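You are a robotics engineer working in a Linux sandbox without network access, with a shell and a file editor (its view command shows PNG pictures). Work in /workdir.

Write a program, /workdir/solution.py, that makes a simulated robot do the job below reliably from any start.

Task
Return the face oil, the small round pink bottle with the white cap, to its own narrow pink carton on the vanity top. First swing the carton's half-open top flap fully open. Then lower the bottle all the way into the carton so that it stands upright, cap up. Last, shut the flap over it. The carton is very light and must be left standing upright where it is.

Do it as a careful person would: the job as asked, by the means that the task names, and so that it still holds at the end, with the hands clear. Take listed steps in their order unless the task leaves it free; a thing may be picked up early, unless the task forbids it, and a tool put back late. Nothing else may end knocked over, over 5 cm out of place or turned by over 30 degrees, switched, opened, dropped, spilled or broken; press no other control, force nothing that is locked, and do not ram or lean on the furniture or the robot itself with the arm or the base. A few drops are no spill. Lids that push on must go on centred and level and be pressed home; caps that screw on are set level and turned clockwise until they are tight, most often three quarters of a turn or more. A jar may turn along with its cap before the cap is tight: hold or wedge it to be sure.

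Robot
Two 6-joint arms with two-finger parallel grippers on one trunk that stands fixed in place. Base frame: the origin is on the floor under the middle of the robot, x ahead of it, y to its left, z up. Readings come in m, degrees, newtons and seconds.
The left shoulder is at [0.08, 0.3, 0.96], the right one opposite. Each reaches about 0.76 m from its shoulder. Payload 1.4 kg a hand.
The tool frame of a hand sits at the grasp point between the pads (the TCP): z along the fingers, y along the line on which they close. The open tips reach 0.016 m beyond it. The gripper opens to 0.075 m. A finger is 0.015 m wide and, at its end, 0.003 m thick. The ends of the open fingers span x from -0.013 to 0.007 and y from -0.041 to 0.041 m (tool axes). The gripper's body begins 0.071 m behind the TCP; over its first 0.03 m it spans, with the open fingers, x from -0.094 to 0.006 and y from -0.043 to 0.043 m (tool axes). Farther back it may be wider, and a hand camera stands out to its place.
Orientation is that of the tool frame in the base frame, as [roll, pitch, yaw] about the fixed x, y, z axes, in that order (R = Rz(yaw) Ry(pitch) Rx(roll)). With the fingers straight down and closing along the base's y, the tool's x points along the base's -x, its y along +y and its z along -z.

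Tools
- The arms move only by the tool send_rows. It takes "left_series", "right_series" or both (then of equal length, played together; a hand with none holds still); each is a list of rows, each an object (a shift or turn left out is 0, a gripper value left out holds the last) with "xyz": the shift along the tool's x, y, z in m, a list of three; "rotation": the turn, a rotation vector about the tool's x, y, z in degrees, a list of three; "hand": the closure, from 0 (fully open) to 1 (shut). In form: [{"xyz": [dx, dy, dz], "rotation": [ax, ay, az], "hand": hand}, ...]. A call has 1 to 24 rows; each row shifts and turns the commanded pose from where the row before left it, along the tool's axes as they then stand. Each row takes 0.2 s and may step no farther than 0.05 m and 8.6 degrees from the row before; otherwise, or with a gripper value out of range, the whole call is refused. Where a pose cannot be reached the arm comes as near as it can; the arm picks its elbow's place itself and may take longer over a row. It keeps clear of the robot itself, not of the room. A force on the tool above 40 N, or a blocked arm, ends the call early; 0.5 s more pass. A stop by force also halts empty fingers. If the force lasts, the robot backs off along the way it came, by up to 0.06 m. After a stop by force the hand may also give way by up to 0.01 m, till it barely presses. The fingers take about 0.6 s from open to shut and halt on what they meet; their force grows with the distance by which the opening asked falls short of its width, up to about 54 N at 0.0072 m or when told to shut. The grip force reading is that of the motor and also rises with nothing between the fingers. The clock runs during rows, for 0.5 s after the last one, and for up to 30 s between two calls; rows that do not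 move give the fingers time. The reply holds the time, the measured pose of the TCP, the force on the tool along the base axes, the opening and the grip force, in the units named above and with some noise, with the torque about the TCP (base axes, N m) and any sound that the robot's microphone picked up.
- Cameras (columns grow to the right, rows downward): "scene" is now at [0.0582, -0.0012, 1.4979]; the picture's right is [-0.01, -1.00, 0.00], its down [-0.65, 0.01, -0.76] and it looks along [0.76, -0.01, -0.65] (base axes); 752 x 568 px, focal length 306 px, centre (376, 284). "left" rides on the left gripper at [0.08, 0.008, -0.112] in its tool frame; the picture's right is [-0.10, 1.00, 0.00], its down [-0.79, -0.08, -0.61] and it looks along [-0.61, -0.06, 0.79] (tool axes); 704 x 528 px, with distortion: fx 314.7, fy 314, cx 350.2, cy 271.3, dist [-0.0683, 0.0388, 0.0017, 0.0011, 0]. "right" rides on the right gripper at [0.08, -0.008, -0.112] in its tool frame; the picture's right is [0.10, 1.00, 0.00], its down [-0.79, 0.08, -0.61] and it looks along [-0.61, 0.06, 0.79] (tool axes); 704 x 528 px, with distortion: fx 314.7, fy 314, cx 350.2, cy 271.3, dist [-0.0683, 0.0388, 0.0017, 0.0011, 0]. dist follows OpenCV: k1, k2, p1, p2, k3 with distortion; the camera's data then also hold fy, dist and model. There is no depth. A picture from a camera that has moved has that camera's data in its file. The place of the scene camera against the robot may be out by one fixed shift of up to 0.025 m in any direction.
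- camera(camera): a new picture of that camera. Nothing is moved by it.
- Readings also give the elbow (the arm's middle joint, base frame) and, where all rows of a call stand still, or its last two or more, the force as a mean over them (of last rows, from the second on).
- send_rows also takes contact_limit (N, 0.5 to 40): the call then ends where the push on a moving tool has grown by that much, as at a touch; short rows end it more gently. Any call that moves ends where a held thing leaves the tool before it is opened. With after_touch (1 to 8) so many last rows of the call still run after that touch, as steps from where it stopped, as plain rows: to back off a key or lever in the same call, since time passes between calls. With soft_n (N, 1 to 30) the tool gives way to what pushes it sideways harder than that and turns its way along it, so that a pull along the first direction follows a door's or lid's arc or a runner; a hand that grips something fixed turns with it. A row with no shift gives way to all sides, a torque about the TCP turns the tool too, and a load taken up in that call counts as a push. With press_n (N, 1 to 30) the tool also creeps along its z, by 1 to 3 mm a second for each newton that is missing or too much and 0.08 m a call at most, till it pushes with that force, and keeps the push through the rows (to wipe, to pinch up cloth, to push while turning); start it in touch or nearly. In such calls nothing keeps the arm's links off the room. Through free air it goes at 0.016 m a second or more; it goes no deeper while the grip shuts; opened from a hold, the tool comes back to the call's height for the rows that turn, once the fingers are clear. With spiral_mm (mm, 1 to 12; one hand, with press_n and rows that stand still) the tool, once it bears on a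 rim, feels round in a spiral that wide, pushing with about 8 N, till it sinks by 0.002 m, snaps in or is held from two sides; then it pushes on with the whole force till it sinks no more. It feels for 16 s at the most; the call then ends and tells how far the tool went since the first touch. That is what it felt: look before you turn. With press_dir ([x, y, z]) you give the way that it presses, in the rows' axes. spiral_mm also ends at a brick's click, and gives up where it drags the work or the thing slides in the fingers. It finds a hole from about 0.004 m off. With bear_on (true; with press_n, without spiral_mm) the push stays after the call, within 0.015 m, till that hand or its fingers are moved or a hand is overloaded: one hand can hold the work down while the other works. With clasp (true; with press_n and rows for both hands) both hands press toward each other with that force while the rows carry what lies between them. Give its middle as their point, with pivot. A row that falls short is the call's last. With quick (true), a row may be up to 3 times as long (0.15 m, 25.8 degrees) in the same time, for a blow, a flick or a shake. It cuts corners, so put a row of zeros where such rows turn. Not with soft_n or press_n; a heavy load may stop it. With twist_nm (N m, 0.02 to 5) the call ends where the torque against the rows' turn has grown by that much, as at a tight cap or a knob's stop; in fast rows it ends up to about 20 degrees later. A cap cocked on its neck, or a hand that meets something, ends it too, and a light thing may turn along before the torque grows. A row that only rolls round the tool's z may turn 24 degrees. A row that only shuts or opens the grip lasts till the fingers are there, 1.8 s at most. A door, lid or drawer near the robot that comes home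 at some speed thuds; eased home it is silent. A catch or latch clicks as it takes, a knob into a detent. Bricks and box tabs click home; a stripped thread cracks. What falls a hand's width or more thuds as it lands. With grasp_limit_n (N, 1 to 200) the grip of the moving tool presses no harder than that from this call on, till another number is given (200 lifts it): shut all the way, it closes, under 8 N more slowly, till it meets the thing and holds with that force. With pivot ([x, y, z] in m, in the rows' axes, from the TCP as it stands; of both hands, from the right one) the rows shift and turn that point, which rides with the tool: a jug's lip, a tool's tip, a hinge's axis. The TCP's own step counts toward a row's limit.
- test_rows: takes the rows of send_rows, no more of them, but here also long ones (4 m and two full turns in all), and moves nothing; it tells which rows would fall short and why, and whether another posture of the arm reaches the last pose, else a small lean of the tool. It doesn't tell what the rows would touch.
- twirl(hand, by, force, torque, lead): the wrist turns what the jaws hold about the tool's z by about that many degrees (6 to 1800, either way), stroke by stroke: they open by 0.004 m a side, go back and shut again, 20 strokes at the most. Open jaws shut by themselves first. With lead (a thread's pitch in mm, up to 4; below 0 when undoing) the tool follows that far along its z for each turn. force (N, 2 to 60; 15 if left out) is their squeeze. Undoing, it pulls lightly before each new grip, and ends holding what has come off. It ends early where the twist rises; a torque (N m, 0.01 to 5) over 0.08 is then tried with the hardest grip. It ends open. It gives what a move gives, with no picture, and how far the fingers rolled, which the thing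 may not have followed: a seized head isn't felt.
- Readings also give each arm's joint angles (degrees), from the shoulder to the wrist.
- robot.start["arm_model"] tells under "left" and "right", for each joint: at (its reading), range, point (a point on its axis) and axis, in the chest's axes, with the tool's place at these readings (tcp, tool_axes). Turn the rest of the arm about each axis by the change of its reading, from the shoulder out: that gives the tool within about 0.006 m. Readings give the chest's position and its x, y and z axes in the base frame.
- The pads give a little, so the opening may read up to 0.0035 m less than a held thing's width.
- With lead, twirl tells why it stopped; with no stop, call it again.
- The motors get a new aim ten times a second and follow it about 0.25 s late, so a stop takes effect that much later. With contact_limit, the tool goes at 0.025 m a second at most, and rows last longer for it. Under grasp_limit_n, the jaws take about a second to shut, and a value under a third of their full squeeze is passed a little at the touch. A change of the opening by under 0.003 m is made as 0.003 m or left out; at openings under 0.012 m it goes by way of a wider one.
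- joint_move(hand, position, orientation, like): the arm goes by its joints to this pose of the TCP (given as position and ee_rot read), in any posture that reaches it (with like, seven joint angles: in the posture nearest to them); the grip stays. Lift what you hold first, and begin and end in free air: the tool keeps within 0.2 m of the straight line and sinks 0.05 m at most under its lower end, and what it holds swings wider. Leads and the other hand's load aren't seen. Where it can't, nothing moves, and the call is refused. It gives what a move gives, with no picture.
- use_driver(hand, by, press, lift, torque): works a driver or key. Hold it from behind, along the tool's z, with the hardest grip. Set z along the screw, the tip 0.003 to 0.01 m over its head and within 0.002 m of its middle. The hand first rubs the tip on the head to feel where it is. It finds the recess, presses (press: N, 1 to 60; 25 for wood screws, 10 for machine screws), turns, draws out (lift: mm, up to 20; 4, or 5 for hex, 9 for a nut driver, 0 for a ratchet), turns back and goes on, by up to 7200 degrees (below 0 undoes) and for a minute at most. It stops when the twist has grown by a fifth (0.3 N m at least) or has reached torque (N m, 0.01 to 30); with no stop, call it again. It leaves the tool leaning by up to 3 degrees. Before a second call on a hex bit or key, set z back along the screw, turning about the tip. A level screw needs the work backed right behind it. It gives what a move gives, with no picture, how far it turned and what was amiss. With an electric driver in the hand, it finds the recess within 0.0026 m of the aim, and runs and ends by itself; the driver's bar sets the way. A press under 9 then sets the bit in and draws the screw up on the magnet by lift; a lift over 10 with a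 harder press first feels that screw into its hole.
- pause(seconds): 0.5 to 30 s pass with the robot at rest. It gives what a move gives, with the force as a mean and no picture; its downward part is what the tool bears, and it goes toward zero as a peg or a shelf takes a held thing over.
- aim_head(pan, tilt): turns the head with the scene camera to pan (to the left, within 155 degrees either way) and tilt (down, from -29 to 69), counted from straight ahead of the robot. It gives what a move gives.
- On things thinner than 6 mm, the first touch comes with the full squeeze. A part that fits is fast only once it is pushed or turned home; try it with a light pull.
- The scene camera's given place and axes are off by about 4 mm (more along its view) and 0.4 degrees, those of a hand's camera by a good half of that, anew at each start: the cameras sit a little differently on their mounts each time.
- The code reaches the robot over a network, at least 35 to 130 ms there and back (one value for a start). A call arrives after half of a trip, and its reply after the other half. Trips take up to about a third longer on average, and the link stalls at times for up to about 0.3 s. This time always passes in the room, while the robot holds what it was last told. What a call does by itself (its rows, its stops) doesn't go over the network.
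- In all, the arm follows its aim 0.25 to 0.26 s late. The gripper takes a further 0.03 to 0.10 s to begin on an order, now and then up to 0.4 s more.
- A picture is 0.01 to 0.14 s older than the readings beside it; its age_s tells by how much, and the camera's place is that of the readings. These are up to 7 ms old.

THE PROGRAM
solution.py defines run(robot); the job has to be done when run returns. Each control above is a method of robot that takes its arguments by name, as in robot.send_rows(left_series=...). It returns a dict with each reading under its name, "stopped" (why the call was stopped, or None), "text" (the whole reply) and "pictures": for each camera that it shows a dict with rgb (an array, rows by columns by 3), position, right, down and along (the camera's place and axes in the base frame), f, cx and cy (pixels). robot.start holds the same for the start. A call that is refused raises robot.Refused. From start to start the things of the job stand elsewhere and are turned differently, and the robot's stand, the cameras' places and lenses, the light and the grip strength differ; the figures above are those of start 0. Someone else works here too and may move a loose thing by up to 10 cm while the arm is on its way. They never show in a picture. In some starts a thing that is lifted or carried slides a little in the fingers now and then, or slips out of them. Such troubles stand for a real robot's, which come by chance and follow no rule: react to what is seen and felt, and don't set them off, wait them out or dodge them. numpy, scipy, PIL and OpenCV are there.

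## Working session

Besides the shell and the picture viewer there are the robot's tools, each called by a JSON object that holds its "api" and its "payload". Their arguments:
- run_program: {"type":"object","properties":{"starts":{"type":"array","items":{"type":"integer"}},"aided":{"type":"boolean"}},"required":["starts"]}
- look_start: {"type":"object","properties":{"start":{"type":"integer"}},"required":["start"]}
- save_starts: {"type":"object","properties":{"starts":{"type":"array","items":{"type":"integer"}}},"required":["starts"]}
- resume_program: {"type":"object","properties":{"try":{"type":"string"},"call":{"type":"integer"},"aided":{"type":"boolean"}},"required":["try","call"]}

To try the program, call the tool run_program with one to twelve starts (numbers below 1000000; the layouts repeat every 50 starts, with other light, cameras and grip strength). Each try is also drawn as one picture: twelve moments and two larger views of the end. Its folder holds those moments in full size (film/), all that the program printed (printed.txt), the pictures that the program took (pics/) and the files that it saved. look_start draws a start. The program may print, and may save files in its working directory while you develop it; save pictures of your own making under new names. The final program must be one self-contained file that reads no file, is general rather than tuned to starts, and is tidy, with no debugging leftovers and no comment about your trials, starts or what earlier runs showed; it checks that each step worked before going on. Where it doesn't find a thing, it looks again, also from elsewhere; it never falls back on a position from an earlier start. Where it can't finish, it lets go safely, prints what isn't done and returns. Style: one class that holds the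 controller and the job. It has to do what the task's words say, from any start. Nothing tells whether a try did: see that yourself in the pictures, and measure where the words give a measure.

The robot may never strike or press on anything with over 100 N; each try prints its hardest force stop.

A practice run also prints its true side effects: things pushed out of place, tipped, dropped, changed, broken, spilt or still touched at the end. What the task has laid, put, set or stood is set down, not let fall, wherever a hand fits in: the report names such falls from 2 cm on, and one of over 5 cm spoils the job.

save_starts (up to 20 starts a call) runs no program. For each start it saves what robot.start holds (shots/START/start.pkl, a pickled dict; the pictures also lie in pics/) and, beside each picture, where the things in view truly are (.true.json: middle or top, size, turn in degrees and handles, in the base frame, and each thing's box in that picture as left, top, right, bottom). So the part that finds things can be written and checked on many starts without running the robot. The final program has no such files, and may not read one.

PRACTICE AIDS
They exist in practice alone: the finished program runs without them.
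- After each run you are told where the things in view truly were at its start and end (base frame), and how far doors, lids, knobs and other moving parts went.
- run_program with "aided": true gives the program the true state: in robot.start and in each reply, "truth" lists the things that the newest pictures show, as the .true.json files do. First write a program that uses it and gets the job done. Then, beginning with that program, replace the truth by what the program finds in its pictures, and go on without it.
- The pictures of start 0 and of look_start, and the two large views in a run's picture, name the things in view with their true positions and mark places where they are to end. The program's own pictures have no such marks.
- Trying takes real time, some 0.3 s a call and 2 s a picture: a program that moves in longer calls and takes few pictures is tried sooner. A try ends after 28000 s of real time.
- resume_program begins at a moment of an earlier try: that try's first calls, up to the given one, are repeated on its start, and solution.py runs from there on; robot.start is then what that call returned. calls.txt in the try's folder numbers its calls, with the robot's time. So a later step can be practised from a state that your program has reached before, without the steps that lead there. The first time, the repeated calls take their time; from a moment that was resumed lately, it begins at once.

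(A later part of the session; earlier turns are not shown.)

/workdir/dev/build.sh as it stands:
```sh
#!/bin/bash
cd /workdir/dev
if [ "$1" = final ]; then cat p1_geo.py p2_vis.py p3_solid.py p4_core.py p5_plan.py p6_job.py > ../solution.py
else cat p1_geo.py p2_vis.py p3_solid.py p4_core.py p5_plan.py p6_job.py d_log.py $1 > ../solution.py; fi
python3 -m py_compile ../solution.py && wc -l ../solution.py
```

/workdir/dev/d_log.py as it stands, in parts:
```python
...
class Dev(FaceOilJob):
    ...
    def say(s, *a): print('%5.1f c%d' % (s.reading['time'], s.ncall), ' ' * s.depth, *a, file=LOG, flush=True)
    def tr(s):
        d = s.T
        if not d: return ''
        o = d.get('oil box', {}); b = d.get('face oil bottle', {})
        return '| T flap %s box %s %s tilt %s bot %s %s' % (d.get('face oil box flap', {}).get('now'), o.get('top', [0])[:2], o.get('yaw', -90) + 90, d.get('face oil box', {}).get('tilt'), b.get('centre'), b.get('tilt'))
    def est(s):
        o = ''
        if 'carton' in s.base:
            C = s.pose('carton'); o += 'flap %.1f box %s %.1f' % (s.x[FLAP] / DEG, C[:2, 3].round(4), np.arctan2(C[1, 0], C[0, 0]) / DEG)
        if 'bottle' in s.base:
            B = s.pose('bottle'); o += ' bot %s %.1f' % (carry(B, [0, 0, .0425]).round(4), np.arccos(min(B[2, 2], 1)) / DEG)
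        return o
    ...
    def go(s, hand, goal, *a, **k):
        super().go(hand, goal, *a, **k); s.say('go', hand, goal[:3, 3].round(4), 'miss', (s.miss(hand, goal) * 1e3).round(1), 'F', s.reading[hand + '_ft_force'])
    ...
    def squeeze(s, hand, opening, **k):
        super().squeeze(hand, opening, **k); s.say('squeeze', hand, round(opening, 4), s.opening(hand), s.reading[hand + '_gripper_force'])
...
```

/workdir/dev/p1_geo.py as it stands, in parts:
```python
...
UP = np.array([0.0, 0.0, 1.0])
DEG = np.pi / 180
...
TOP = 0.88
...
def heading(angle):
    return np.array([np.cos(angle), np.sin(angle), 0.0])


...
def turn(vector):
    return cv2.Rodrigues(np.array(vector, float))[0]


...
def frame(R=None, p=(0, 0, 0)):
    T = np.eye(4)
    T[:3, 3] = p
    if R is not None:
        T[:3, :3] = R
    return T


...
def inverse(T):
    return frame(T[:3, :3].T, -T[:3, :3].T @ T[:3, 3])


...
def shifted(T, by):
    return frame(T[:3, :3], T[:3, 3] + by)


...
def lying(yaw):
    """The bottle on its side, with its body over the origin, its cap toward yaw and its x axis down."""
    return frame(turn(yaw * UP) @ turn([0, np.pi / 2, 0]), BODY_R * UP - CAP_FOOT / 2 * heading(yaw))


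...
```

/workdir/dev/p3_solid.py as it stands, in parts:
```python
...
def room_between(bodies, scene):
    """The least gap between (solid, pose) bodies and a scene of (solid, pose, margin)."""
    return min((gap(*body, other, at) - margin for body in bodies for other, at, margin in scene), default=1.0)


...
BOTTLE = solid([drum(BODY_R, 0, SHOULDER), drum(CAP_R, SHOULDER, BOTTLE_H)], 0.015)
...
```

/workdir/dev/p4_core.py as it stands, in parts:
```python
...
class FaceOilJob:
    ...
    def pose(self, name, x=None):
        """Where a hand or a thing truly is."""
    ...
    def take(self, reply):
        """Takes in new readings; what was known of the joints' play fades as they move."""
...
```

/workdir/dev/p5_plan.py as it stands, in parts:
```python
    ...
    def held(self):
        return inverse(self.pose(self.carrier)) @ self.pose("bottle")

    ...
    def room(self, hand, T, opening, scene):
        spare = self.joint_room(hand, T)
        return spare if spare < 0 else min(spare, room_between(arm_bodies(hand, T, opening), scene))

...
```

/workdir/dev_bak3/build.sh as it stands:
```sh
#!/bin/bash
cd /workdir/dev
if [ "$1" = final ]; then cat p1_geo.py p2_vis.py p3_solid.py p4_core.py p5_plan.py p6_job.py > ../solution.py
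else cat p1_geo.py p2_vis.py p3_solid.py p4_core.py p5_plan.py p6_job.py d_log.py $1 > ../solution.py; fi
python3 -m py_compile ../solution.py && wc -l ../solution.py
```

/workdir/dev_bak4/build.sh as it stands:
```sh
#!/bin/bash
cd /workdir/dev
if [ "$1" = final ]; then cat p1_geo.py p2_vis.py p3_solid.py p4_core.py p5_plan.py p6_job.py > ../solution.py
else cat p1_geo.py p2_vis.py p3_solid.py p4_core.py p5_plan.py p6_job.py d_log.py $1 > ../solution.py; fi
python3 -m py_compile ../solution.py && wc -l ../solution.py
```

```bash
cd /workdir/dev; cat p6_job.py
```

```text
    # ------------------------------------------------------------ parts of the steps

    def travel(self, hand, goal):
        for stop in self.route(hand, goal):
            self.follow(hand, joint_line(hand, self.pose(hand), stop, 0.025))

    def withdraw(self, hand):
        """Takes the hand out of tight quarters; a bottle in the carton's mouth comes straight up first."""
        if self.carrier == hand and "carton" in self.base:
            foot = (inverse(self.pose("carton")) @ self.pose("bottle"))[:3, 3]
            if np.hypot(*foot[:2]) < 0.02 and foot[2] < RIM + 0.015:
                self.go(hand, shifted(self.pose(hand), (RIM + 0.02 - foot[2]) * UP), 0.004)
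        if room_between(self.bodies(hand, self.pose(hand)), self.scene("carton", "bottle", OTHER[hand])) < 0.015:
            self.go(hand, shifted(self.pose(hand), self.way_out(hand)))

    def go_home(self, hand):
        if span(self.pose(hand), HOME[hand]) > 0.04:
            self.travel(hand, HOME[hand])

    def view(self, hand, name, far=0.27, **options):
        """Takes the hand to where its camera shows the thing, and looks."""
        self.travel(hand, self.viewpoint(hand, name, far, **options))
        self.confirm(name, hand)

    def approach(self, hand, name, at, way):
        """Brings the hand along the way to a pose given in the thing's frame, looking anew as it nears."""
        self.travel(hand, shifted(self.pose(name) @ at, 0.04 * way))
        for far in (0.018, 0.006, 0):
            self.confirm(name, hand, "scene", OTHER[hand])
            self.go(hand, shifted(self.pose(name) @ at, far * way), 0.004)
        self.look(hand, name)
        self.settle(hand, self.pose(name) @ at)

    def survey(self):
        """Finds the vanity and the carton with the head's camera, from other angles or by the hands' if need be."""
        for pan, tilt in ((0, 50), (-15, 42), (15, 42), (0, 58)):
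            self.take(self.robot.aim_head(pan=pan, tilt=tilt))
            if self.roll is None:
                pic = self.picture("scene")
                pixel, score = find_roll(pic, self.lens_pose(pic, self.x))
                self.roll = SimpleNamespace(pic=pic, pixel=pixel) if score > 0.35 else None
            if self.roll and self.find("scene", "carton"):
                return
        if not (self.roll and any(self.find(hand, "carton") for hand in SIDE)):
            raise RuntimeError("the carton can't be seen")

    def find_bottle(self, glimpsed):
        """Looks round for the bottle till it is glimpsed, then makes sure from close by how it rests."""
        for far, hand in product((0.27, 0.36, 0.22), SIDE):
            self.travel(hand, self.viewpoint(hand, "bottle" if glimpsed else "carton", far))
            if self.find(hand, "bottle"):
                if glimpsed:
                    return
                glimpsed = True
        raise RuntimeError("the bottle can't be seen")

    def touching(self, swing, angle, beyond=0.0):
        """The pose in the carton's frame with the fingertips on the flap at that angle, or beyond it."""
        F = flap_frame(angle)
        T = first_touch(LID_POINTS, F[:3, :3].T @ swing.axes, swing.anchor, swing.sign)[0]
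        return F @ shifted(T, swing.sign * beyond * UP)

    def push_flap(self, stage, beyond):
        """Pushes the flap round with the shut fingertips, a stretch at a time, and at its end by `beyond`."""
        swing, hand = stage.swing, stage.swing.hand
        self.squeeze(hand, 0)
        self.approach(hand, "carton", self.touching(swing, self.x[FLAP], -0.004), stage.way)
        start = self.x[FLAP]
        angles = np.linspace(start, swing.reach, 2 + int(abs(swing.reach - start) / (4 * DEG)))
        for stretch in np.array_split(angles, 1 + len(angles) // 11):
            self.follow(hand, [self.pose("carton") @ self.touching(swing, angle) for angle in stretch])
            self.set_flap(stretch[-1], 6 * DEG)
            self.shake("carton", [0.001, 0.001, 0.0005, 0.015, 0.015, 0.03])
            seen = [self.look(camera, "carton") for camera in (OTHER[hand], hand)]
            if not any(seen):
                self.confirm("carton", "scene")
        if beyond:
            self.go(hand, self.pose("carton") @ self.touching(swing, swing.reach, beyond), 0.002, free=False)
        self.go(hand, self.pose("carton") @ self.touching(swing, swing.reach, -0.005), 0.003)
        self.withdraw(hand)

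    def stand_carton(self):
        """The carton has been let go of: it stands flat again, about where it was."""
        self.put_down("carton", self.pose("carton"), 0.004, 0.06)

    def hold_carton(self, hold):
        """Takes the carton lightly by its walls, or rests the shut fingertips on its rim."""
        hand = hold.hand
        if hold.width:
            self.squeeze(hand, OPEN)
            self.approach(hand, "carton", hold.at, hold.way)
            self.squeeze(hand, hold.width + 0.01)
            self.squeeze(hand, 0, grasp_limit_n=3)
            if abs(self.opening(hand) - hold.width) > 0.005:
                raise RuntimeError("the fingers haven't closed on the carton's walls")
        else:
            self.squeeze(hand, 0)
            self.approach(hand, "carton", shifted(hold.at, 0.005 * UP), hold.way)
            self.go(hand, self.pose("carton") @ shifted(hold.at, -0.003 * UP), 0.002, free=False)
            self.lean(hand, 3)
            if abs(self.miss(hand, self.pose("carton") @ hold.at)[2]) > 0.006:
                raise RuntimeError("the fingertips haven't come to rest on the carton's rim")
        self.nudge("carton", 0.001, 0.03)

    def release_carton(self, hold):
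        if hold.width:
            self.squeeze(hold.hand, OPEN)
        else:
            self.go(hold.hand, shifted(self.pose(hold.hand), 0.006 * UP), 0.002)
        self.stand_carton()
        self.withdraw(hold.hand)

    def measure_flap(self, sides=1):
        """The flap's angle as the cameras of the free hands and the head show it."""
        hands = [hand for hand in SIDE if hand != self.carrier]
        for far in (0.25, 0.31, 0.21):
            for hand in hands:
                self.travel(hand, self.viewpoint(hand, "carton", far, 0.085))
            if self.read_flap(hands + ["scene"], sides):
                return self.x[FLAP]
        raise RuntimeError("the flap can't be made out")

    def pick_bottle(self, grips):
        """Takes the bottle in the one of these grips that suits best what is to come, and lifts it."""
        plan = self.plan_pick(self.pose("bottle"), grips)
        if plan.cost == np.inf:
            raise RuntimeError("no grip on the bottle is within reach")
        hand, grip = plan.hand, inverse(self.pose("bottle")) @ plan.pose
        self.go_home(OTHER[hand])
        self.squeeze(hand, plan.opening)
        self.view(hand, "bottle")
        self.approach(hand, "bottle", grip, plan.way)
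        self.squeeze(hand, girth(inverse(grip)) + 0.01)
        self.squeeze(hand, 0, grasp_limit_n=7)
        if not self.has_bottle(hand):
            raise RuntimeError("the fingers haven't closed on the bottle")
        self.hand_over(hand)
        self.shake("bottle", [0.001] * 3 + [0.03, 0.03, 0.001], BOTTLE_H)
        self.go(hand, shifted(self.pose(hand), 0.03 * UP))
        self.check_grip(hand)

    def set_bottle_down(self, places=None):
        """Sets the held bottle down at the best of these places, given with their costs, or wherever it is free."""
        hand = self.carrier
        places = places or self.free_places(RESTS["bottle"][::2])
        plan = self.best_grasp((cost, hand, self.held(), rest) for cost, rest in places)
        if plan.cost == np.inf:
            raise RuntimeError("no free place for the bottle is within reach")
        self.travel(hand, shifted(plan.pose, 0.02 * UP))
        for height in (0.008, 0.003, -0.002):
            self.check_grip(hand)
            self.go(hand, holding(self.held(), plan.azimuth, shifted(plan.rest, height * UP)), 0.002, free=height > 0)
        self.squeeze(hand, girth(self.held()) + 0.006)
        self.hand_over(None)
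        self.put_down("bottle", self.pose("bottle"), 0.002, 0.02)
        self.squeeze(hand, plan.opening)
        self.go(hand, shifted(self.pose(hand), 0.04 * plan.way), 0.004)
        self.confirm("bottle", hand, "scene")
        self.go_home(hand)

    def park_bottle(self, stages):
        """Sets the bottle down where it is out of these stages' way and handy for being packed."""
        plan = self.plan_parking(stages)
        if plan.cost == np.inf:
            raise RuntimeError("the bottle can't be moved to a handy place")
        self.pick_bottle(plan.grips)
        self.set_bottle_down([(0, plan.rest)])

    def has_bottle(self, hand):
        return -0.005 < self.opening(hand) - girth(inverse(self.pose(hand)) @ self.pose("bottle")) < 0.002

    def check_grip(self, *cameras):
        """Finds anew how the bottle hangs in the fingers, where it shows."""
        if not self.has_bottle(self.carrier):
            raise RuntimeError("the bottle has left the fingers")
        self.shake("bottle", [0.0003] * 3 + [0.004, 0.004, 0.001], BOTTLE_H)
        seen = [self.look(camera, "bottle") for camera in cameras]
        if False in seen and True not in seen:
            raise RuntimeError("the bottle isn't seen in the fingers")

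    def lower_bottle(self):
        """Lowers the held bottle into the carton, watched from two sides, and lets go at the bottom."""
        hand, eye = self.carrier, OTHER[self.carrier]
        plan = self.lowering(hand, self.held())
        if plan.cost == np.inf:
            self.set_bottle_down()
            raise RuntimeError("the carton is out of reach with this grip")

        def at(z):
            return holding(self.held(), plan.azimuth, frame(None, carry(self.pose("carton"), z * UP)))

        def aside():
            """Looks from both sides: how far the bottle's foot is from the carton's axis."""
            self.check_grip(hand)
            self.confirm("carton", eye, hand, "scene")
            foot = (inverse(self.pose("carton")) @ self.pose("bottle"))[:3, 3]
            return max(abs(foot[0]) - (HALF_LONG - HALF_WIDE) / 2, abs(foot[1]))

        self.travel(hand, shifted(at(RIM + 0.018), -0.03 * heading(plan.azimuth)))
        self.view(eye, "carton", 0.25, height=0.11, busy=[at(RIM + 0.018), at(0.01)])
        for z in (RIM + 0.014, RIM + 0.007):
            aside()
            self.go(hand, at(z), 0.004)
        for _ in range(8):
            if aside() < 0.0013:
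                break
            self.go(hand, at(RIM + 0.006), 0.002)
        else:
            raise RuntimeError("the bottle won't line up over the carton")
        for z in (RIM - 0.008, RIM - 0.035, RIM - 0.062, 0.028):
            self.go(hand, at(z), 0.003)
            aside()
        anew = self.lowering(hand, self.held(), plan.azimuth)
        plan = anew if anew.cost < np.inf else plan
        for above in (0.004, 0, 0):
            if self.pose("bottle")[2, 3] - TOP > plan.lowest + above + 0.002:
                self.go(hand, at(plan.lowest + above), 0.002)
        self.squeeze(hand, 2 * CAP_R + 0.004)
        self.carrier = None
        del self.base["bottle"]
        self.go(hand, shifted(self.pose(hand), 0.03 * UP - 0.01 * heading(plan.azimuth)), 0.003)
        self.nudge("carton", 0.002, 0.05)
        self.travel(hand, self.viewpoint(hand, "carton", 0.3))
        self.packed = self.cap_in_carton() is not False
        if not self.packed:
            raise RuntimeError("the bottle isn't seen in the carton")

    # ------------------------------------------------------------ the steps

    def take_stock(self):
        """Finds the things, and learns from two distances how each free hand's camera sees the carton."""
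        self.survey()
        loose = not self.carrier and not self.packed
        glimpsed = loose and self.find("scene", "bottle")
        for hand in SIDE:
            if hand != self.carrier:
                self.travel(hand, self.viewpoint(hand, "carton", 0.33))
                if not self.find(hand, "carton"):
                    raise RuntimeError("the carton isn't where it was")
        if self.measure_flap(4) > 100 * DEG and loose and self.cap_in_carton():
            self.base.pop("bottle", None)
            self.packed = True
        elif loose:
            self.find_bottle(glimpsed)

    def get_ready(self):
        """Lifts both hands to where they are out of the way, with their elbows up."""
        for hand in SIDE:
            if self.pose(hand)[2, 3] < TOP + 0.05:
                self.go(hand, shifted(self.pose(hand), (TOP + 0.09 - self.pose(hand)[2, 3]) * UP), 0.03)
                self.follow(hand, joint_line(hand, self.pose(hand), HOME[hand], 0.03))
                read = self.read_pose(hand)
                self.take(self.robot.joint_move(hand=hand, position=self.reading[hand + "_position"],
                                                orientation=self.reading[hand + "_ee_rot"],
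                                                like=self.reading[hand + "_joint angles"]))
                self.arms[hand].aim = read
        if not self.setbacks:
            self.take_stock()

    def open_flap(self):
        for attempt in range(7):
            if self.x[FLAP] > FLAP_STOP - 5 * DEG:
                return
            if self.carrier:
                self.set_bottle_down()
            stages, crowded = self.plan_flap(FLAP_STOP)
            if crowded:
                self.park_bottle(stages)
                continue
            stage = stages[0]
            self.go_home(stage.swing.hand)
            self.hold_carton(stage.hold)
            self.push_flap(stage, (0.004 + 0.0005 * attempt) * (len(stages) == 1))
            self.release_carton(stage.hold)
            self.go_home(stage.swing.hand)
            self.measure_flap()
        raise RuntimeError("the flap doesn't stay open")

    def pack_bottle(self):
        if self.packed:
            return
        self.open_flap()
        if not self.carrier:
            grips = self.packing_grips()
            if self.plan_pick(self.pose("bottle"), grips).cost > min(grip[0] for grip in grips) + 2.5:
                self.park_bottle([])
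            self.pick_bottle(grips)
        self.lower_bottle()

    def shut_flap(self):
        for attempt in range(5):
            if self.x[FLAP] < 2.5 * DEG:
                return
            stages, _ = self.plan_flap(0)
            hand, eye = stages[0].swing.hand, OTHER[stages[0].swing.hand]
            self.travel(hand, self.viewpoint(hand, "carton", 0.3))
            self.view(eye, "carton", 0.25, height=0.085, busy=stages[0].swing.poses[::-2])
            self.push_flap(stages[0], (0.003 + 0.002 * attempt) * (len(stages) == 1))
            self.stand_carton()
            self.travel(hand, self.viewpoint(hand, "carton", 0.3))
            self.measure_flap()
        raise RuntimeError("the flap doesn't stay shut")

    def draw_back(self):
        """Lets go of the carton and takes both hands out of the way."""
        for hand in SIDE:
            if self.carrier == hand and not self.has_bottle(hand):
                self.carrier = None
                del self.base["bottle"]
            if self.carrier != hand and self.opening(hand) > 0.01:
                self.squeeze(hand, min(OPEN, self.opening(hand) + 0.02))
        if self.roll:
            for hand in SIDE:
                self.withdraw(hand)
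            for hand in SIDE:
                self.go_home(hand)

    def recover(self):
        """Draws back and finds everything anew, trusting less in what was learnt of the arms."""
        self.draw_back()
        for entries in OFFSET.values():
            self.spread[entries, entries] += (OFFSET_SPREAD / 3) ** 2
        self.take_stock()

    def attempt(self, words, step, tries):
        """Does a step, beginning it anew each time that it goes amiss; tells whether it was done."""
        for self.setbacks in range(tries):
            try:
                if self.setbacks:
                    self.recover()
                step()
                return True
            except (RuntimeError, self.robot.Refused) as trouble:
                print(f"While {words}: {trouble}.")
        return False

    def run(self):
        steps = [("finding the things", self.get_ready), ("opening the flap", self.open_flap),
                 ("lowering the bottle into the carton", self.pack_bottle), ("shutting the flap", self.shut_flap)]
        while steps and self.attempt(*steps[0], 8):
            steps.pop(0)
        self.attempt("drawing back", self.draw_back, 1)
        if self.carrier:
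            self.attempt("setting the bottle down", self.set_bottle_down, 2)
        print("Not done: " + ", ".join(words for words, _ in steps) + "." if steps else "Done.")


def run(robot):
    FaceOilJob(robot).run()
```

```bash
cd /workdir/dev; cp -r /workdir/dev /workdir/dev_bak5 2>/dev/null; cat > x.py <<'EOF'
class Drop(Dev):
    done = False
    def lower_bottle(s):
        if s.done: return super().lower_bottle()
        s.done = True; h = s.carrier; B = s.pose('bottle'); T = s.pose(h)
        rng = np.random.default_rng(int(abs(B[0, 3]) * 1e5))
        scene = s.scene('carton')
        for k in range(300):
            a = rng.uniform(0, 2 * np.pi)
            foot = np.array([*B[:2, 3], TOP + 0.012])
            N = frame(turn(30 * DEG * np.cross(UP, heading(a))) @ B[:3, :3], foot)
            G = N @ inverse(s.held())
            L = shifted(lying(a), np.array([*B[:2, 3], TOP]) + 0.06 * heading(a))
            if s.room(h, G, 0.06, scene) > 0.005 and room_between([(BOTTLE, shifted(L, 0.02 * UP))], scene) > 0.005: break
        s.say('DROP toward', round(a / DEG), k)
        s.go(h, shifted(G, 0.02 * UP)); s.go(h, G); s.squeeze(h, 0.06); s.take(s.robot.pause(seconds=2))
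        raise RuntimeError('dropped on purpose')
def run(robot):
    s = Drop(robot)
    try: s.run()
    except Exception: traceback.print_exc()
    finally:
        s.say('END', s.est(), s.tr(), 'cpu %.0f' % time.process_time())
        pickle.dump(s.log, open('log.pkl', 'wb')); pickle.dump(s.moves, open('moves.pkl', 'wb'))
EOF
./build.sh x.py
```

```text
1800 ../solution.py
```

{"api": "run_program", "payload": {"starts": [102,104,106], "aided": true}}

```text
start 102: the program ran to its end; ended at 381 s after 199 calls; force stops 0; side effects: none; picture: runs/029_start102/film.png
truly, at the start (base frame, m): face oil box flap middle [0.535, 0.043, 1.009], turned to 45.0 degrees (shut 0.0, open 160.0); face oil bottle middle [0.585, 0.109, 0.922], turned 94.0 degrees; oil box top [0.532, 0.041, 0.882], turned -56.0 degrees; mirror cord middle [0.441, -0.417, 0.887]; mirror light knob middle [0.509, -0.315, 0.918], turned to 0.0 degrees (shut 0.0, open 90.0); makeup mirror middle [0.538, -0.358, 1.03], turned -146.0 degrees; tissue box middle [0.466, -0.53, 0.936], turned -90.0 degrees; right vanity drawer middle [0.572, -0.333, 0.752], slid to 0.0 (shut 0.0, open 0.36); mirror plug middle [0.592, -0.451, 0.888], turned -108.0 degrees; face oil box middle [0.532, 0.041, 0.936], turned -56.0 degrees; cat toy pack middle [0.556, -0.538, 0.964], turned -98.0 degrees; face oil cap middle [0.585, 0.109, 0.971], turned 94.0 degrees; catnip tube middle [0.6, -0.503, 0.938], turned -120.0 degrees; rose mist bottle middle [0.664, -0.342, 0.933], turned -125.0 degrees; paper towel roll middle [0.635, -0.2, 1.021], turned 110.0 degrees; makeup mirror head middle [0.538, -0.358, 1.173], turned to 37.0 degrees (shut -20.0, open 200.0)
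truly, at the end (base frame, m): face oil box flap middle [0.528, 0.04, 0.991], turned to -0.0 degrees (shut 0.0, open 160.0); oil box top [0.531, 0.041, 0.882], turned -56.0 degrees; mirror light knob middle [0.509, -0.315, 0.918], turned to 0.0 degrees (shut 0.0, open 90.0); makeup mirror head middle [0.538, -0.358, 1.173], turned to 37.0 degrees (shut -20.0, open 200.0); mirror cord middle [0.441, -0.417, 0.887]; makeup mirror middle [0.538, -0.358, 1.03], turned -146.0 degrees; tissue box middle [0.466, -0.53, 0.936], turned -90.0 degrees; night light middle [0.379, -0.582, 1.218], turned 180.0 degrees; paper towel roll middle [0.635, -0.2, 1.021], turned 110.0 degrees; face oil box middle [0.531, 0.041, 0.936], turned -56.0 degrees; rose mist cap middle [0.664, -0.342, 0.992], turned -125.0 degrees; catnip cap middle [0.6, -0.503, 0.994], turned -120.0 degrees; mirror plug middle [0.592, -0.451, 0.888], turned -108.0 degrees; rose mist bottle middle [0.664, -0.342, 0.933], turned -125.0 degrees; cat toy pack middle [0.556, -0.538, 0.964], turned -98.0 degrees; catnip tube middle [0.6, -0.503, 0.938], turned -120.0 degrees
truly, parts that move: face oil box flap turns from 0 (shut) to 160 (open) degrees: 45 at the start, -0 to 160 on the way, -0 at the end; mirror light knob turns from 0 (shut) to 90 (open) degrees: 0 at the start, 0 to 0 on the way, 0 at the end; right vanity drawer slides from 0 (shut) to 360 (open) mm: 0 at the start, 0 to 0 on the way, 0 at the end; makeup mirror head turns from -20 (shut) to 200 (open) degrees: 37 at the start, 37 to 37 on the way, 37 at the end; pink lotion spray button slides from 0 (shut) to 5 (open) mm: -0 at the start, -0 to -0 on the way, -0 at the end; black body mist spray button slides from 0 (shut) to 5 (open) mm: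 -0 at the start, -0 to -0 on the way, -0 at the end; hair mist spray button slides from 0 (shut) to 5 (open) mm: -0 at the start, -0 to -0 on the way, -0 at the end; cold tap lever turns from 0 (shut) to 75 (open) degrees: 0 at the start, 0 to 0 on the way, 0 at the end
While lowering the bottle into the carton: dropped on purpose.
Done.

start 104: the program ran to its end; ended at 635 s after 302 calls; force stops 0; side effects: none; picture: runs/029_start104/film.png
truly, at the start (base frame, m): face oil box flap middle [0.511, -0.043, 1.009], turned to 45.0 degrees (shut 0.0, open 160.0); face oil bottle middle [0.629, 0.109, 0.922], turned -178.0 degrees; oil box top [0.515, -0.043, 0.882], turned 96.0 degrees; mirror cord middle [0.441, -0.467, 0.887]; makeup mirror middle [0.538, -0.408, 1.03], turned -146.0 degrees; right vanity drawer middle [0.572, -0.383, 0.752], slid to 0.0 (shut 0.0, open 0.36); tissue box middle [0.466, -0.58, 0.936], turned -90.0 degrees; face oil box middle [0.515, -0.043, 0.936], turned 96.0 degrees; mirror plug middle [0.592, -0.501, 0.888], turned -108.0 degrees; paper towel roll middle [0.635, -0.25, 1.021], turned 110.0 degrees; rose mist bottle middle [0.664, -0.392, 0.933], turned -125.0 degrees; cat toy pack middle [0.556, -0.588, 0.964], turned -98.0 degrees; makeup mirror head middle [0.538, -0.408, 1.173], turned to 37.0 degrees (shut -20.0, open 200.0); rose mist cap middle [0.664, -0.392, 0.992], turned -125.0 degrees; face oil cap middle [0.629, 0.109, 0.971], turned -178.0 degrees; catnip tube middle [0.6, -0.553, 0.938], turned -120.0 degrees
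truly, at the end (base frame, m): face oil box flap middle [0.47, -0.049, 1.0], turned to 160.0 degrees (shut 0.0, open 160.0); face oil bottle middle [0.599, 0.145, 0.905], turned 132.0 degrees; oil box top [0.515, -0.044, 0.882], turned 96.0 degrees; mirror light knob middle [0.509, -0.365, 0.918], turned to 0.0 degrees (shut 0.0, open 90.0); makeup mirror head middle [0.538, -0.408, 1.173], turned to 37.0 degrees (shut -20.0, open 200.0); mirror cord middle [0.441, -0.467, 0.887]; makeup mirror middle [0.538, -0.408, 1.03], turned -146.0 degrees; face oil box middle [0.515, -0.044, 0.936], turned 96.0 degrees; paper towel roll middle [0.635, -0.25, 1.021], turned 110.0 degrees; face oil cap middle [0.599, 0.191, 0.92], turned 132.0 degrees; tissue box middle [0.466, -0.58, 0.936], turned -90.0 degrees; rose mist cap middle [0.664, -0.392, 0.992], turned -125.0 degrees; pink lotion spray button middle [0.688, -0.164, 1.006], slid to -0.0 (shut 0.0, open 0.005); pink lotion cap middle [0.688, -0.164, 0.998], turned -96.0 degrees; rose mist bottle middle [0.664, -0.392, 0.933], turned -125.0 degrees; mirror plug middle [0.592, -0.501, 0.888], turned -108.0 degrees
truly, parts that move: face oil box flap turns from 0 (shut) to 160 (open) degrees: 45 at the start, 44.9 to 160 on the way, 160 at the end; right vanity drawer slides from 0 (shut) to 360 (open) mm: 0 at the start, 0 to 0 on the way, 0 at the end; makeup mirror head turns from -20 (shut) to 200 (open) degrees: 37 at the start, 37 to 37 on the way, 37 at the end; pink lotion spray button slides from 0 (shut) to 5 (open) mm: -0 at the start, -0 to -0 on the way, -0 at the end; eye wash box flap turns from 0 (shut) to 160 (open) degrees: -0 at the start, -0 to -0 on the way, -0 at the end; mirror light knob turns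 from 0 (shut) to 90 (open) degrees: 0 at the start, 0 to 0 on the way, 0 at the end; black body mist spray button slides from 0 (shut) to 5 (open) mm: -0 at the start, -0 to -0 on the way, -0 at the end; night light switch slides from 0 (shut) to 10 (open) mm: 0 at the start, 0 to 0 on the way, 0 at the end
While lowering the bottle into the carton: dropped on purpose.
While lowering the bottle into the carton: the bottle can't be moved to a handy place.
While lowering the bottle into the carton: the bottle isn't where it was.
While lowering the bottle into the carton: the bottle isn't where it was.
While lowering the bottle into the carton: the bottle isn't where it was.
While lowering the bottle into the carton: the bottle isn't where it was.
While lowering the bottle into the carton: the bottle isn't where it was.
While lowering the bottle into the carton: the bottle isn't where it was.
Not done: lowering the bottle into the carton, shutting the flap.

start 106: the program ran to its end; ended at 403 s after 222 calls; force stops 0; side effects: none; picture: runs/029_start106/film.png
truly, at the start (base frame, m): face oil box flap middle [0.569, -0.072, 1.009], turned to 45.0 degrees (shut 0.0, open 160.0); face oil bottle middle [0.599, 0.024, 0.922], turned -21.0 degrees; oil box top [0.566, -0.075, 0.882], turned -41.0 degrees; mirror cord middle [0.441, -0.467, 0.887]; makeup mirror middle [0.538, -0.408, 1.03], turned -146.0 degrees; right vanity drawer middle [0.572, -0.383, 0.752], slid to 0.0 (shut 0.0, open 0.36); tissue box middle [0.466, -0.58, 0.936], turned -90.0 degrees; face oil box middle [0.566, -0.075, 0.936], turned -41.0 degrees; mirror plug middle [0.592, -0.501, 0.888], turned -108.0 degrees; paper towel roll middle [0.635, -0.25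, 1.021], turned 110.0 degrees; rose mist bottle middle [0.664, -0.392, 0.933], turned -125.0 degrees; rose mist cap middle [0.664, -0.392, 0.992], turned -125.0 degrees; makeup mirror head middle [0.538, -0.408, 1.173], turned to 37.0 degrees (shut -20.0, open 200.0); cat toy pack middle [0.556, -0.588, 0.964], turned -98.0 degrees; catnip tube middle [0.6, -0.553, 0.938], turned -120.0 degrees; pink lotion bottle middle [0.688, -0.164, 0.937], turned -96.0 degrees
truly, at the end (base frame, m): face oil box flap middle [0.564, -0.076, 0.991], turned to -0.0 degrees (shut 0.0, open 160.0); oil box top [0.567, -0.074, 0.882], turned -41.0 degrees; mirror light knob middle [0.509, -0.365, 0.918], turned to 0.0 degrees (shut 0.0, open 90.0); makeup mirror head middle [0.538, -0.408, 1.173], turned to 37.0 degrees (shut -20.0, open 200.0); mirror cord middle [0.441, -0.467, 0.887]; makeup mirror middle [0.538, -0.408, 1.03], turned -146.0 degrees; paper towel roll middle [0.635, -0.25, 1.021], turned 110.0 degrees; face oil box middle [0.567, -0.074, 0.936], turned -41.0 degrees; night light switch middle [0.384, -0.611, 1.178], slid to 0.0 (shut 0.0, open 0.01); tissue box middle [0.466, -0.58, 0.936], turned -90.0 degrees; night light middle [0.379, -0.632, 1.218], turned 180.0 degrees; rose mist cap middle [0.664, -0.392, 0.992], turned -125.0 degrees; pink lotion spray button middle [0.688, -0.164, 1.006], slid to -0.0 (shut 0.0, open 0.005); pink lotion cap middle [0.688, -0.164, 0.998], turned -96.0 degrees; rose mist bottle middle [0.664, -0.392, 0.933], turned -125.0 degrees; mirror plug middle [0.592, -0.501, 0.888], turned -108.0 degrees
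truly, parts that move: face oil box flap turns from 0 (shut) to 160 (open) degrees: 45 at the start, -0 to 160 on the way, -0 at the end; right vanity drawer slides from 0 (shut) to 360 (open) mm: 0 at the start, 0 to 0 on the way, 0 at the end; makeup mirror head turns from -20 (shut) to 200 (open) degrees: 37 at the start, 37 to 37 on the way, 37 at the end; eye wash box flap turns from 0 (shut) to 160 (open) degrees: -0 at the start, -0 to -0 on the way, -0 at the end; pink lotion spray button slides from 0 (shut) to 5 (open) mm: -0 at the start, -0 to -0 on the way, -0 at the end; black body mist spray button slides from 0 (shut) to 5 (open) mm: -0 at the start, -0 to -0 on the way, -0 at the end; mirror light knob turns from 0 (shut) to 90 (open) degrees: 0 at the start, 0 to 0 on the way, 0 at the end; night light switch slides from 0 (shut) to 10 (open) mm: 0 at the start, 0 to 0 on the way, 0 at the end
While lowering the bottle into the carton: dropped on purpose.
Done.
```

```bash
cd /workdir/dev; cat v.py; for s in 102 106; do echo == $s; grep -n -A14 DROP ../runs/029_start$s/say.txt | cut -c1-220; done
```

```text
import sys,re
# v.py run [from_call to_call] : compact log with errors est-truth
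f=open(f'/workdir/runs/{sys.argv[1]}/say.txt').read().split('\n'); a,b=(int(sys.argv[2]),int(sys.argv[3])) if len(sys.argv)>3 else (0,1e9)
skip=sys.argv[4].split(',') if len(sys.argv)>4 else []
c=0
for l in f:
    m=re.match(r'\s*([\d.]+) c(\d+) +(.*)',l)
    if m: c=int(m[2]); l='c%d '%c+m[3]
    if not a<=c<=b or any(k in l for k in skip): continue
    p=l.split('|')
    if len(p)==3:
        nums=lambda s:[float(x) for x in re.findall(r'-?\d+\.?\d*(?:e-?\d+)?',s)]
        e,t=p[1],p[2]; o=''
        try:
            if 'box' in e:
                E=nums(e.split('bot')[0]); T=nums(t.split('bot')[0]); o+='fl %.0f/%.0f box%+.0f%+.0f %+.0f° @%.0f,%.0f,%.0f t%.0f'%(E[0],T[0],(E[1]-T[1])*1e3,(E[2]-T[2])*1e3,(E[3]-T[3]+180)%360-180,T[1]*1e3,T[2]*1e3,T[3],T[4])
            if 'bot' in e:
                E=nums(e.split('bot')[1]); T=nums(t.split('bot')[1]); o+=' bot%+.0f%+.0f%+.0f z%.0f t%.0f/%.0f'%(*[(E[i]-T[i])*1e3 for i in range(3)],T[2]*1e3-922,E[3],T[3])
            l=p[0]+o
        except Exception: pass
    l=l.replace('carton True','c').replace('bottle True','b').replace('look#','#').replace('left','L').replace('right','R').replace(' 0.',' .').replace('car ','c').replace('fla ','f').replace('bot .','b.')
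    print(re.sub(r' +',' ',l)[:200])
== 102
85:162.8 c84   DROP toward 168 7
86-170.6 c86   go left [0.52   0.1312 1.0023] miss [-2.  -0.  -7.5] F [3.8, -1.7, -1.6]
87-172.8 c87   go left [0.52   0.1312 0.9823] miss [-1.8  0.3 -5. ] F [-0.2, -0.5, 1.6]
88-173.9 c88   squeeze left 0.06 0.0602 0.1
89-While lowering the bottle into the carton: dropped on purpose.
90-176.5 c89  >> recover
91-177.6 c90   squeeze left 0.075 0.075 0.1
92-178.4 c91   squeeze right 0.075 0.0746 0.1
93-181.7 c92   go left [0.5125 0.143  1.0172] miss [ 0.4 -0.5  0.1] F [1.0, -0.3, -3.1]
94-181.7 c92   route left 1 [0.28 0.27 1.08] (-10 30 0) doubt 0.0017
95-187.9 c95   find#33 scene carton True | flap 161.3 box [0.5222 0.045 ] 34.8 | T flap 160.0 box [0.531, 0.041] 34.0 tilt 0 bot [0.541, 0.115, 0.894] 91
96-187.9 c96   search#34 bottle True | flap 161.3 box [0.5222 0.045 ] 34.7 bot [0.5308 0.1188 0.8948] 90.0 | T flap 160.0 box [0.531, 0.041] 34.0 tilt 0 bot [0.541, 0.115, 0.894] 91
97-187.9 c96   find#34 scene bottle True | flap 161.3 box [0.5222 0.045 ] 34.7 bot [0.5308 0.1188 0.8948] 90.0 | T flap 160.0 box [0.531, 0.041] 34.0 tilt 0 bot [0.541, 0.115, 0.894] 91
98-187.9 c96   route left 1 [0.39  0.109 1.09 ] (-29 40 0) doubt 0.0039
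99-192.4 c98   find#35 left carton True | flap 161.3 box [0.5221 0.045 ] 34.8 bot [0.5305 0.1188 0.8948] 90.0 | T flap 160.0 box [0.531, 0.041] 34.0 tilt 0 bot [0.541, 0.115, 0.894] 91
== 106
81:151.7 c81   DROP toward 56 8
82-159.3 c83   go left [0.6263 0.0636 1.0027] miss [ 0.3 -0.6 -2.9] F [-3.8, 0.0, -0.5]
83-161.7 c84   go left [0.6263 0.0636 0.9827] miss [-0.5  0.8 -3. ] F [-0.6, 0.1, 0.5]
84-162.7 c85   squeeze left 0.06 0.0602 0.3
85-While lowering the bottle into the carton: dropped on purpose.
86-165.2 c86  >> recover
87-166.2 c87   squeeze left 0.075 0.075 0.1
88-167.0 c88   squeeze right 0.075 0.0747 0.1
89-170.2 c89   go left [0.6276 0.0779 1.018 ] miss [-0.  -0.5 -0.9] F [-0.3, -1.2, -2.6]
90-170.2 c89   route left 1 [0.28 0.27 1.08] (-10 30 0) doubt 0.0018
91-176.5 c92   find#33 scene carton True | flap 160.3 box [ 0.5683 -0.084 ] 47.5 | T flap 160.0 box [0.566, -0.074] 49.0 tilt 0 bot [0.553, 0.095, 0.894] 91
92-176.5 c93   search#34 bottle True | flap 160.3 box [ 0.5683 -0.084 ] 47.5 bot [0.5559 0.0835 0.8948] 90.0 | T flap 160.0 box [0.566, -0.074] 49.0 tilt 0 bot [0.553, 0.095, 0.894] 91
93-176.5 c93   find#34 scene bottle True | flap 160.3 box [ 0.5683 -0.084 ] 47.5 bot [0.5559 0.0835 0.8948] 90.0 | T flap 160.0 box [0.566, -0.074] 49.0 tilt 0 bot [0.553, 0.095, 0.894] 91
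94-176.5 c93   route left 1 [0.429 0.012 1.062] (-37 50 0) doubt 0.0040
95-181.6 c95   find#35 left carton True | flap 160.3 box [ 0.5684 -0.0837] 47.5 bot [0.5569 0.0834 0.8948] 90.0 | T flap 160.0 box [0.566, -0.074] 49.0 tilt 0 bot [0.553, 0.095, 0.894] 91
```

```bash
cd /workdir/dev; n=$(grep -n DROP ../runs/029_start104/say.txt | cut -d: -f1); tail -n +$n ../runs/029_start104/say.txt | grep -v ' go \|squeeze' | cut -c1-230 | head -90
```

```text
161.7 c88   DROP toward 90 1
While lowering the bottle into the carton: dropped on purpose.
174.8 c93  >> recover
175.8 c94   route left 1 [0.28 0.27 1.08] (-10 30 0) doubt 0.0019
182.0 c97   find#33 scene carton True | flap 161.0 box [ 0.5274 -0.0486] -175.0 | T flap 160.0 box [0.515, -0.044] 186.0 tilt 0 bot [0.599, 0.145, 0.905] 73
182.0 c98   search#34 bottle True | flap 161.0 box [ 0.5274 -0.0485] -175.0 bot [0.6247 0.141  0.8948] 90.0 | T flap 160.0 box [0.515, -0.044] 186.0 tilt 0 bot [0.599, 0.145, 0.905] 73
182.0 c98   find#34 scene bottle True | flap 161.0 box [ 0.5274 -0.0485] -175.0 bot [0.6247 0.141  0.8948] 90.0 | T flap 160.0 box [0.515, -0.044] 186.0 tilt 0 bot [0.599, 0.145, 0.905] 73
182.0 c98   route left 1 [0.387 0.046 1.062] (-37 50 0) doubt 0.0040
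186.6 c100   find#35 left carton True | flap 161.0 box [ 0.5274 -0.0485] -175.0 bot [0.6247 0.141  0.8948] 90.0 | T flap 160.0 box [0.515, -0.044] 186.0 tilt 0 bot [0.599, 0.145, 0.905] 73
186.6 c100   route right 1 [ 0.375 -0.122  1.062] (28 50 0) doubt 0.0039
190.3 c102   find#36 right carton True | flap 161.0 box [ 0.5275 -0.0485] -175.0 bot [0.625  0.1413 0.8948] 90.0 | T flap 160.0 box [0.515, -0.044] 186.0 tilt 0 bot [0.599, 0.145, 0.905] 73
190.3 c102   route left 1 [0.447 0.002 1.047] (-37 50 0) doubt 0.0009
193.1 c103   route right 1 [ 0.393 -0.112  1.033] (28 62 0) doubt 0.0010
196.0 c107   read_flap#39 True {'carton': 141, 'flap': 44} | flap 161.3 box [ 0.5275 -0.0486] -175.0 bot [0.6253 0.1411 0.8948] 90.0 | T flap 160.0 box [0.515, -0.044] 186.0 tilt 0 bot [0.599, 0.145, 0.905] 73
196.0 c109   cap#41 False
196.0 c109   >> find_bottle
196.0 c109    route left 1 [0.538 0.181 1.003] (-13 40 0) doubt 0.0005
207.9 c111    search#42 bottle False | flap 161.3 box [ 0.5275 -0.0486] -175.0 bot [0.6253 0.1411 0.8948] 90.0 | T flap 160.0 box [0.515, -0.044] 186.0 tilt 0 bot [0.599, 0.145, 0.905] 73
207.9 c111    find#42 left bottle False | flap 161.3 box [ 0.5275 -0.0486] -175.0 bot [0.6253 0.1411 0.8948] 90.0 | T flap 160.0 box [0.515, -0.044] 186.0 tilt 0 bot [0.599, 0.145, 0.905] 73
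207.9 c111    route right 1 [0.476 0.049 1.018] (39 50 0) doubt 0.0007
212.3 c113    search#43 bottle True | flap 161.3 box [ 0.5276 -0.0486] -175.0 bot [0.6447 0.1791 0.8948] 90.0 | T flap 160.0 box [0.515, -0.044] 186.0 tilt 0 bot [0.599, 0.145, 0.905] 73
212.3 c113    find#43 right bottle True | flap 161.3 box [ 0.5276 -0.0486] -175.0 bot [0.6447 0.1791 0.8948] 90.0 | T flap 160.0 box [0.515, -0.044] 186.0 tilt 0 bot [0.599, 0.145, 0.905] 73
212.3 c113  >> pack_bottle
212.3 c113   >> open_flap
212.3 c113   >> park_bottle
212.3 c113    PLAN park cinf False
While lowering the bottle into the carton: the bottle can't be moved to a handy place.
212.3 c113  >> recover
215.7 c114   route left 1 [0.28 0.27 1.08] (-10 30 0) doubt 0.0018
220.1 c115   route right 2 [ 0.28 -0.27  1.08] (10 30 0) doubt 0.0018
228.3 c119   find#44 scene carton True | flap 161.3 box [ 0.5276 -0.0486] -175.0 bot [0.6447 0.1791 0.8948] 90.0 | T flap 160.0 box [0.515, -0.044] 186.0 tilt 0 bot [0.599, 0.145, 0.905] 73
228.3 c120   search#45 bottle True | flap 161.3 box [ 0.5276 -0.0485] -175.0 bot [0.6252 0.141  0.8948] 90.0 | T flap 160.0 box [0.515, -0.044] 186.0 tilt 0 bot [0.599, 0.145, 0.905] 73
228.3 c120   find#45 scene bottle True | flap 161.3 box [ 0.5276 -0.0485] -175.0 bot [0.6252 0.141  0.8948] 90.0 | T flap 160.0 box [0.515, -0.044] 186.0 tilt 0 bot [0.599, 0.145, 0.905] 73
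228.3 c120   route left 1 [0.388 0.046 1.062] (-37 50 0) doubt 0.0040
232.9 c122   find#46 left carton True | flap 161.3 box [ 0.5276 -0.0485] -175.0 bot [0.6253 0.141  0.8948] 90.0 | T flap 160.0 box [0.515, -0.044] 186.0 tilt 0 bot [0.599, 0.145, 0.905] 73
232.9 c122   route right 1 [ 0.375 -0.122  1.062] (28 50 0) doubt 0.0039
236.6 c124   find#47 right carton True | flap 161.3 box [ 0.5276 -0.0485] -175.0 bot [0.6255 0.1413 0.8948] 90.0 | T flap 160.0 box [0.515, -0.044] 186.0 tilt 0 bot [0.599, 0.145, 0.905] 73
236.6 c124   route left 1 [0.447 0.002 1.047] (-37 50 0) doubt 0.0010
239.4 c125   route right 1 [ 0.393 -0.112  1.033] (28 62 0) doubt 0.0011
242.3 c129   read_flap#50 True {'carton': 138, 'flap': 44} | flap 161.3 box [ 0.5277 -0.0485] -175.0 bot [0.6257 0.1414 0.8948] 90.0 | T flap 160.0 box [0.515, -0.044] 186.0 tilt 0 bot [0.599, 0.145, 0.905] 73
242.3 c131   cap#52 False
242.3 c131   >> find_bottle
242.3 c131    route left 1 [0.539 0.182 1.003] (-13 40 0) doubt 0.0006
254.9 c133    search#53 bottle False | flap 161.3 box [ 0.5277 -0.0485] -175.0 bot [0.6257 0.1414 0.8948] 90.0 | T flap 160.0 box [0.515, -0.044] 186.0 tilt 0 bot [0.599, 0.145, 0.905] 73
254.9 c133    find#53 left bottle False | flap 161.3 box [ 0.5277 -0.0485] -175.0 bot [0.6257 0.1414 0.8948] 90.0 | T flap 160.0 box [0.515, -0.044] 186.0 tilt 0 bot [0.599, 0.145, 0.905] 73
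254.9 c133    route right 1 [0.476 0.05  1.018] (39 50 0) doubt 0.0007
259.4 c135    search#54 bottle False | flap 161.3 box [ 0.5277 -0.0485] -175.0 bot [0.6257 0.1414 0.8948] 90.0 | T flap 160.0 box [0.515, -0.044] 186.0 tilt 0 bot [0.599, 0.145, 0.905] 73
259.4 c135    find#54 right bottle False | flap 161.3 box [ 0.5277 -0.0485] -175.0 bot [0.6257 0.1414 0.8948] 90.0 | T flap 160.0 box [0.515, -0.044] 186.0 tilt 0 bot [0.599, 0.145, 0.905] 73
259.4 c135    route left 1 [0.464 0.199 1.051] (-13 40 0) doubt 0.0018
263.3 c137    search#55 bottle True | flap 161.3 box [ 0.5277 -0.0484] -175.0 bot [0.6244 0.1335 0.8948] 90.0 | T flap 160.0 box [0.515, -0.044] 186.0 tilt 0 bot [0.599, 0.145, 0.905] 73
263.3 c137    find#55 left bottle True | flap 161.3 box [ 0.5277 -0.0484] -175.0 bot [0.6244 0.1335 0.8948] 90.0 | T flap 160.0 box [0.515, -0.044] 186.0 tilt 0 bot [0.599, 0.145, 0.905] 73
263.3 c137  >> pack_bottle
263.3 c137   >> open_flap
263.3 c137   >> park_bottle
263.3 c137    PLAN park c4.9 (array([ 0.447, -0.213,  0.88 ]), array([0., 0., 1.]))
263.3 c137    >> pick_bottle
263.3 c137     PLAN pick c1.9 left (-27 30 -90) in bottle (-30 90 0) open 0.0396
263.3 c137     route right 2 [ 0.28 -0.27  1.08] (10 30 0) doubt 0.0023
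276.3 c140     route left 1 [0.542 0.173 1.003] (-14 40 0) doubt 0.0015
279.2 c142     look#56 left bottle False bot 0.46/70 car 0.87/96 su 2.0 | flap 161.3 box [ 0.5277 -0.0484] -175.0 bot [0.6244 0.1335 0.8948] 90.0 | T flap 160.0 box [0.515, -0.044] 186.0 tilt 0 bot [0.599, 0.145, 0.905] 73
While lowering the bottle into the carton: the bottle isn't where it was.
279.2 c142  >> recover
280.4 c143   route left 1 [0.28 0.27 1.08] (-10 30 0) doubt 0.0019
285.9 c146   find#57 scene carton True | flap 161.3 box [ 0.5278 -0.0486] -175.0 bot [0.6239 0.135  0.8948] 90.0 | T flap 160.0 box [0.515, -0.044] 186.0 tilt 0 bot [0.599, 0.145, 0.905] 73
285.9 c147   search#58 bottle True | flap 161.3 box [ 0.5278 -0.0485] -175.0 bot [0.6257 0.1411 0.8948] 90.0 | T flap 160.0 box [0.515, -0.044] 186.0 tilt 0 bot [0.599, 0.145, 0.905] 73
285.9 c147   find#58 scene bottle True | flap 161.3 box [ 0.5278 -0.0485] -175.0 bot [0.6257 0.1411 0.8948] 90.0 | T flap 160.0 box [0.515, -0.044] 186.0 tilt 0 bot [0.599, 0.145, 0.905] 73
285.9 c147   route left 1 [0.388 0.046 1.062] (-37 50 0) doubt 0.0040
290.5 c149   find#59 left carton True | flap 161.3 box [ 0.5278 -0.0485] -175.0 bot [0.6257 0.141  0.8948] 90.0 | T flap 160.0 box [0.515, -0.044] 186.0 tilt 0 bot [0.599, 0.145, 0.905] 73
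290.5 c149   route right 1 [ 0.375 -0.122  1.062] (28 50 0) doubt 0.0040
294.2 c151   find#60 right carton True | flap 161.3 box [ 0.5279 -0.0485] -175.0 bot [0.6259 0.1413 0.8948] 90.0 | T flap 160.0 box [0.515, -0.044] 186.0 tilt 0 bot [0.599, 0.145, 0.905] 73
294.2 c151   route left 1 [0.447 0.002 1.047] (-37 50 0) doubt 0.0010
297.1 c152   route right 1 [ 0.439 -0.113  1.026] (40 62 0) doubt 0.0011
300.0 c156   read_flap#63 True {'carton': 148, 'flap': 50} | flap 161.5 box [ 0.528  -0.0485] -175.0 bot [0.6263 0.1415 0.8948] 90.0 | T flap 160.0 box [0.515, -0.044] 186.0 tilt 0 bot [0.599, 0.145, 0.905] 73
300.0 c158   cap#65 False
300.0 c158   >> find_bottle
300.0 c158    route left 1 [0.539 0.182 1.003] (-13 40 0) doubt 0.0006
313.3 c160    search#66 bottle True | flap 161.6 box [ 0.5281 -0.0484] -175.0 bot [0.6265 0.1292 0.8948] 90.0 | T flap 160.0 box [0.515, -0.044] 186.0 tilt 0 bot [0.599, 0.145, 0.905] 73
313.3 c160    find#66 left bottle True | flap 161.6 box [ 0.5281 -0.0484] -175.0 bot [0.6265 0.1292 0.8948] 90.0 | T flap 160.0 box [0.515, -0.044] 186.0 tilt 0 bot [0.599, 0.145, 0.905] 73
313.3 c160  >> pack_bottle
313.3 c160   >> open_flap
313.3 c160   >> park_bottle
313.3 c160    PLAN park c4.9 (array([ 0.447, -0.213,  0.88 ]), array([0., 0., 1.]))
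313.3 c160    >> pick_bottle
313.3 c160     PLAN pick c1.9 left (-35 30 -90) in bottle (-30 90 -0) open 0.0396
313.3 c160     route right 1 [ 0.28 -0.27  1.08] (10 30 0) doubt 0.0006
322.4 c162     route left 1 [0.547 0.168 1.003] (-14 40 0) doubt 0.0014
324.7 c164     look#67 left bottle False bot 0.42/69 car 0.83/98 su 2.4 | flap 161.6 box [ 0.5281 -0.0484] -175.0 bot [0.6265 0.1292 0.8948] 90.0 | T flap 160.0 box [0.515, -0.044] 186.0 tilt 0 bot [0.599, 0.145, 0.905] 73
While lowering the bottle into the carton: the bottle isn't where it was.
324.7 c164  >> recover
325.9 c165   route left 1 [0.28 0.27 1.08] (-10 30 0) doubt 0.0017
```

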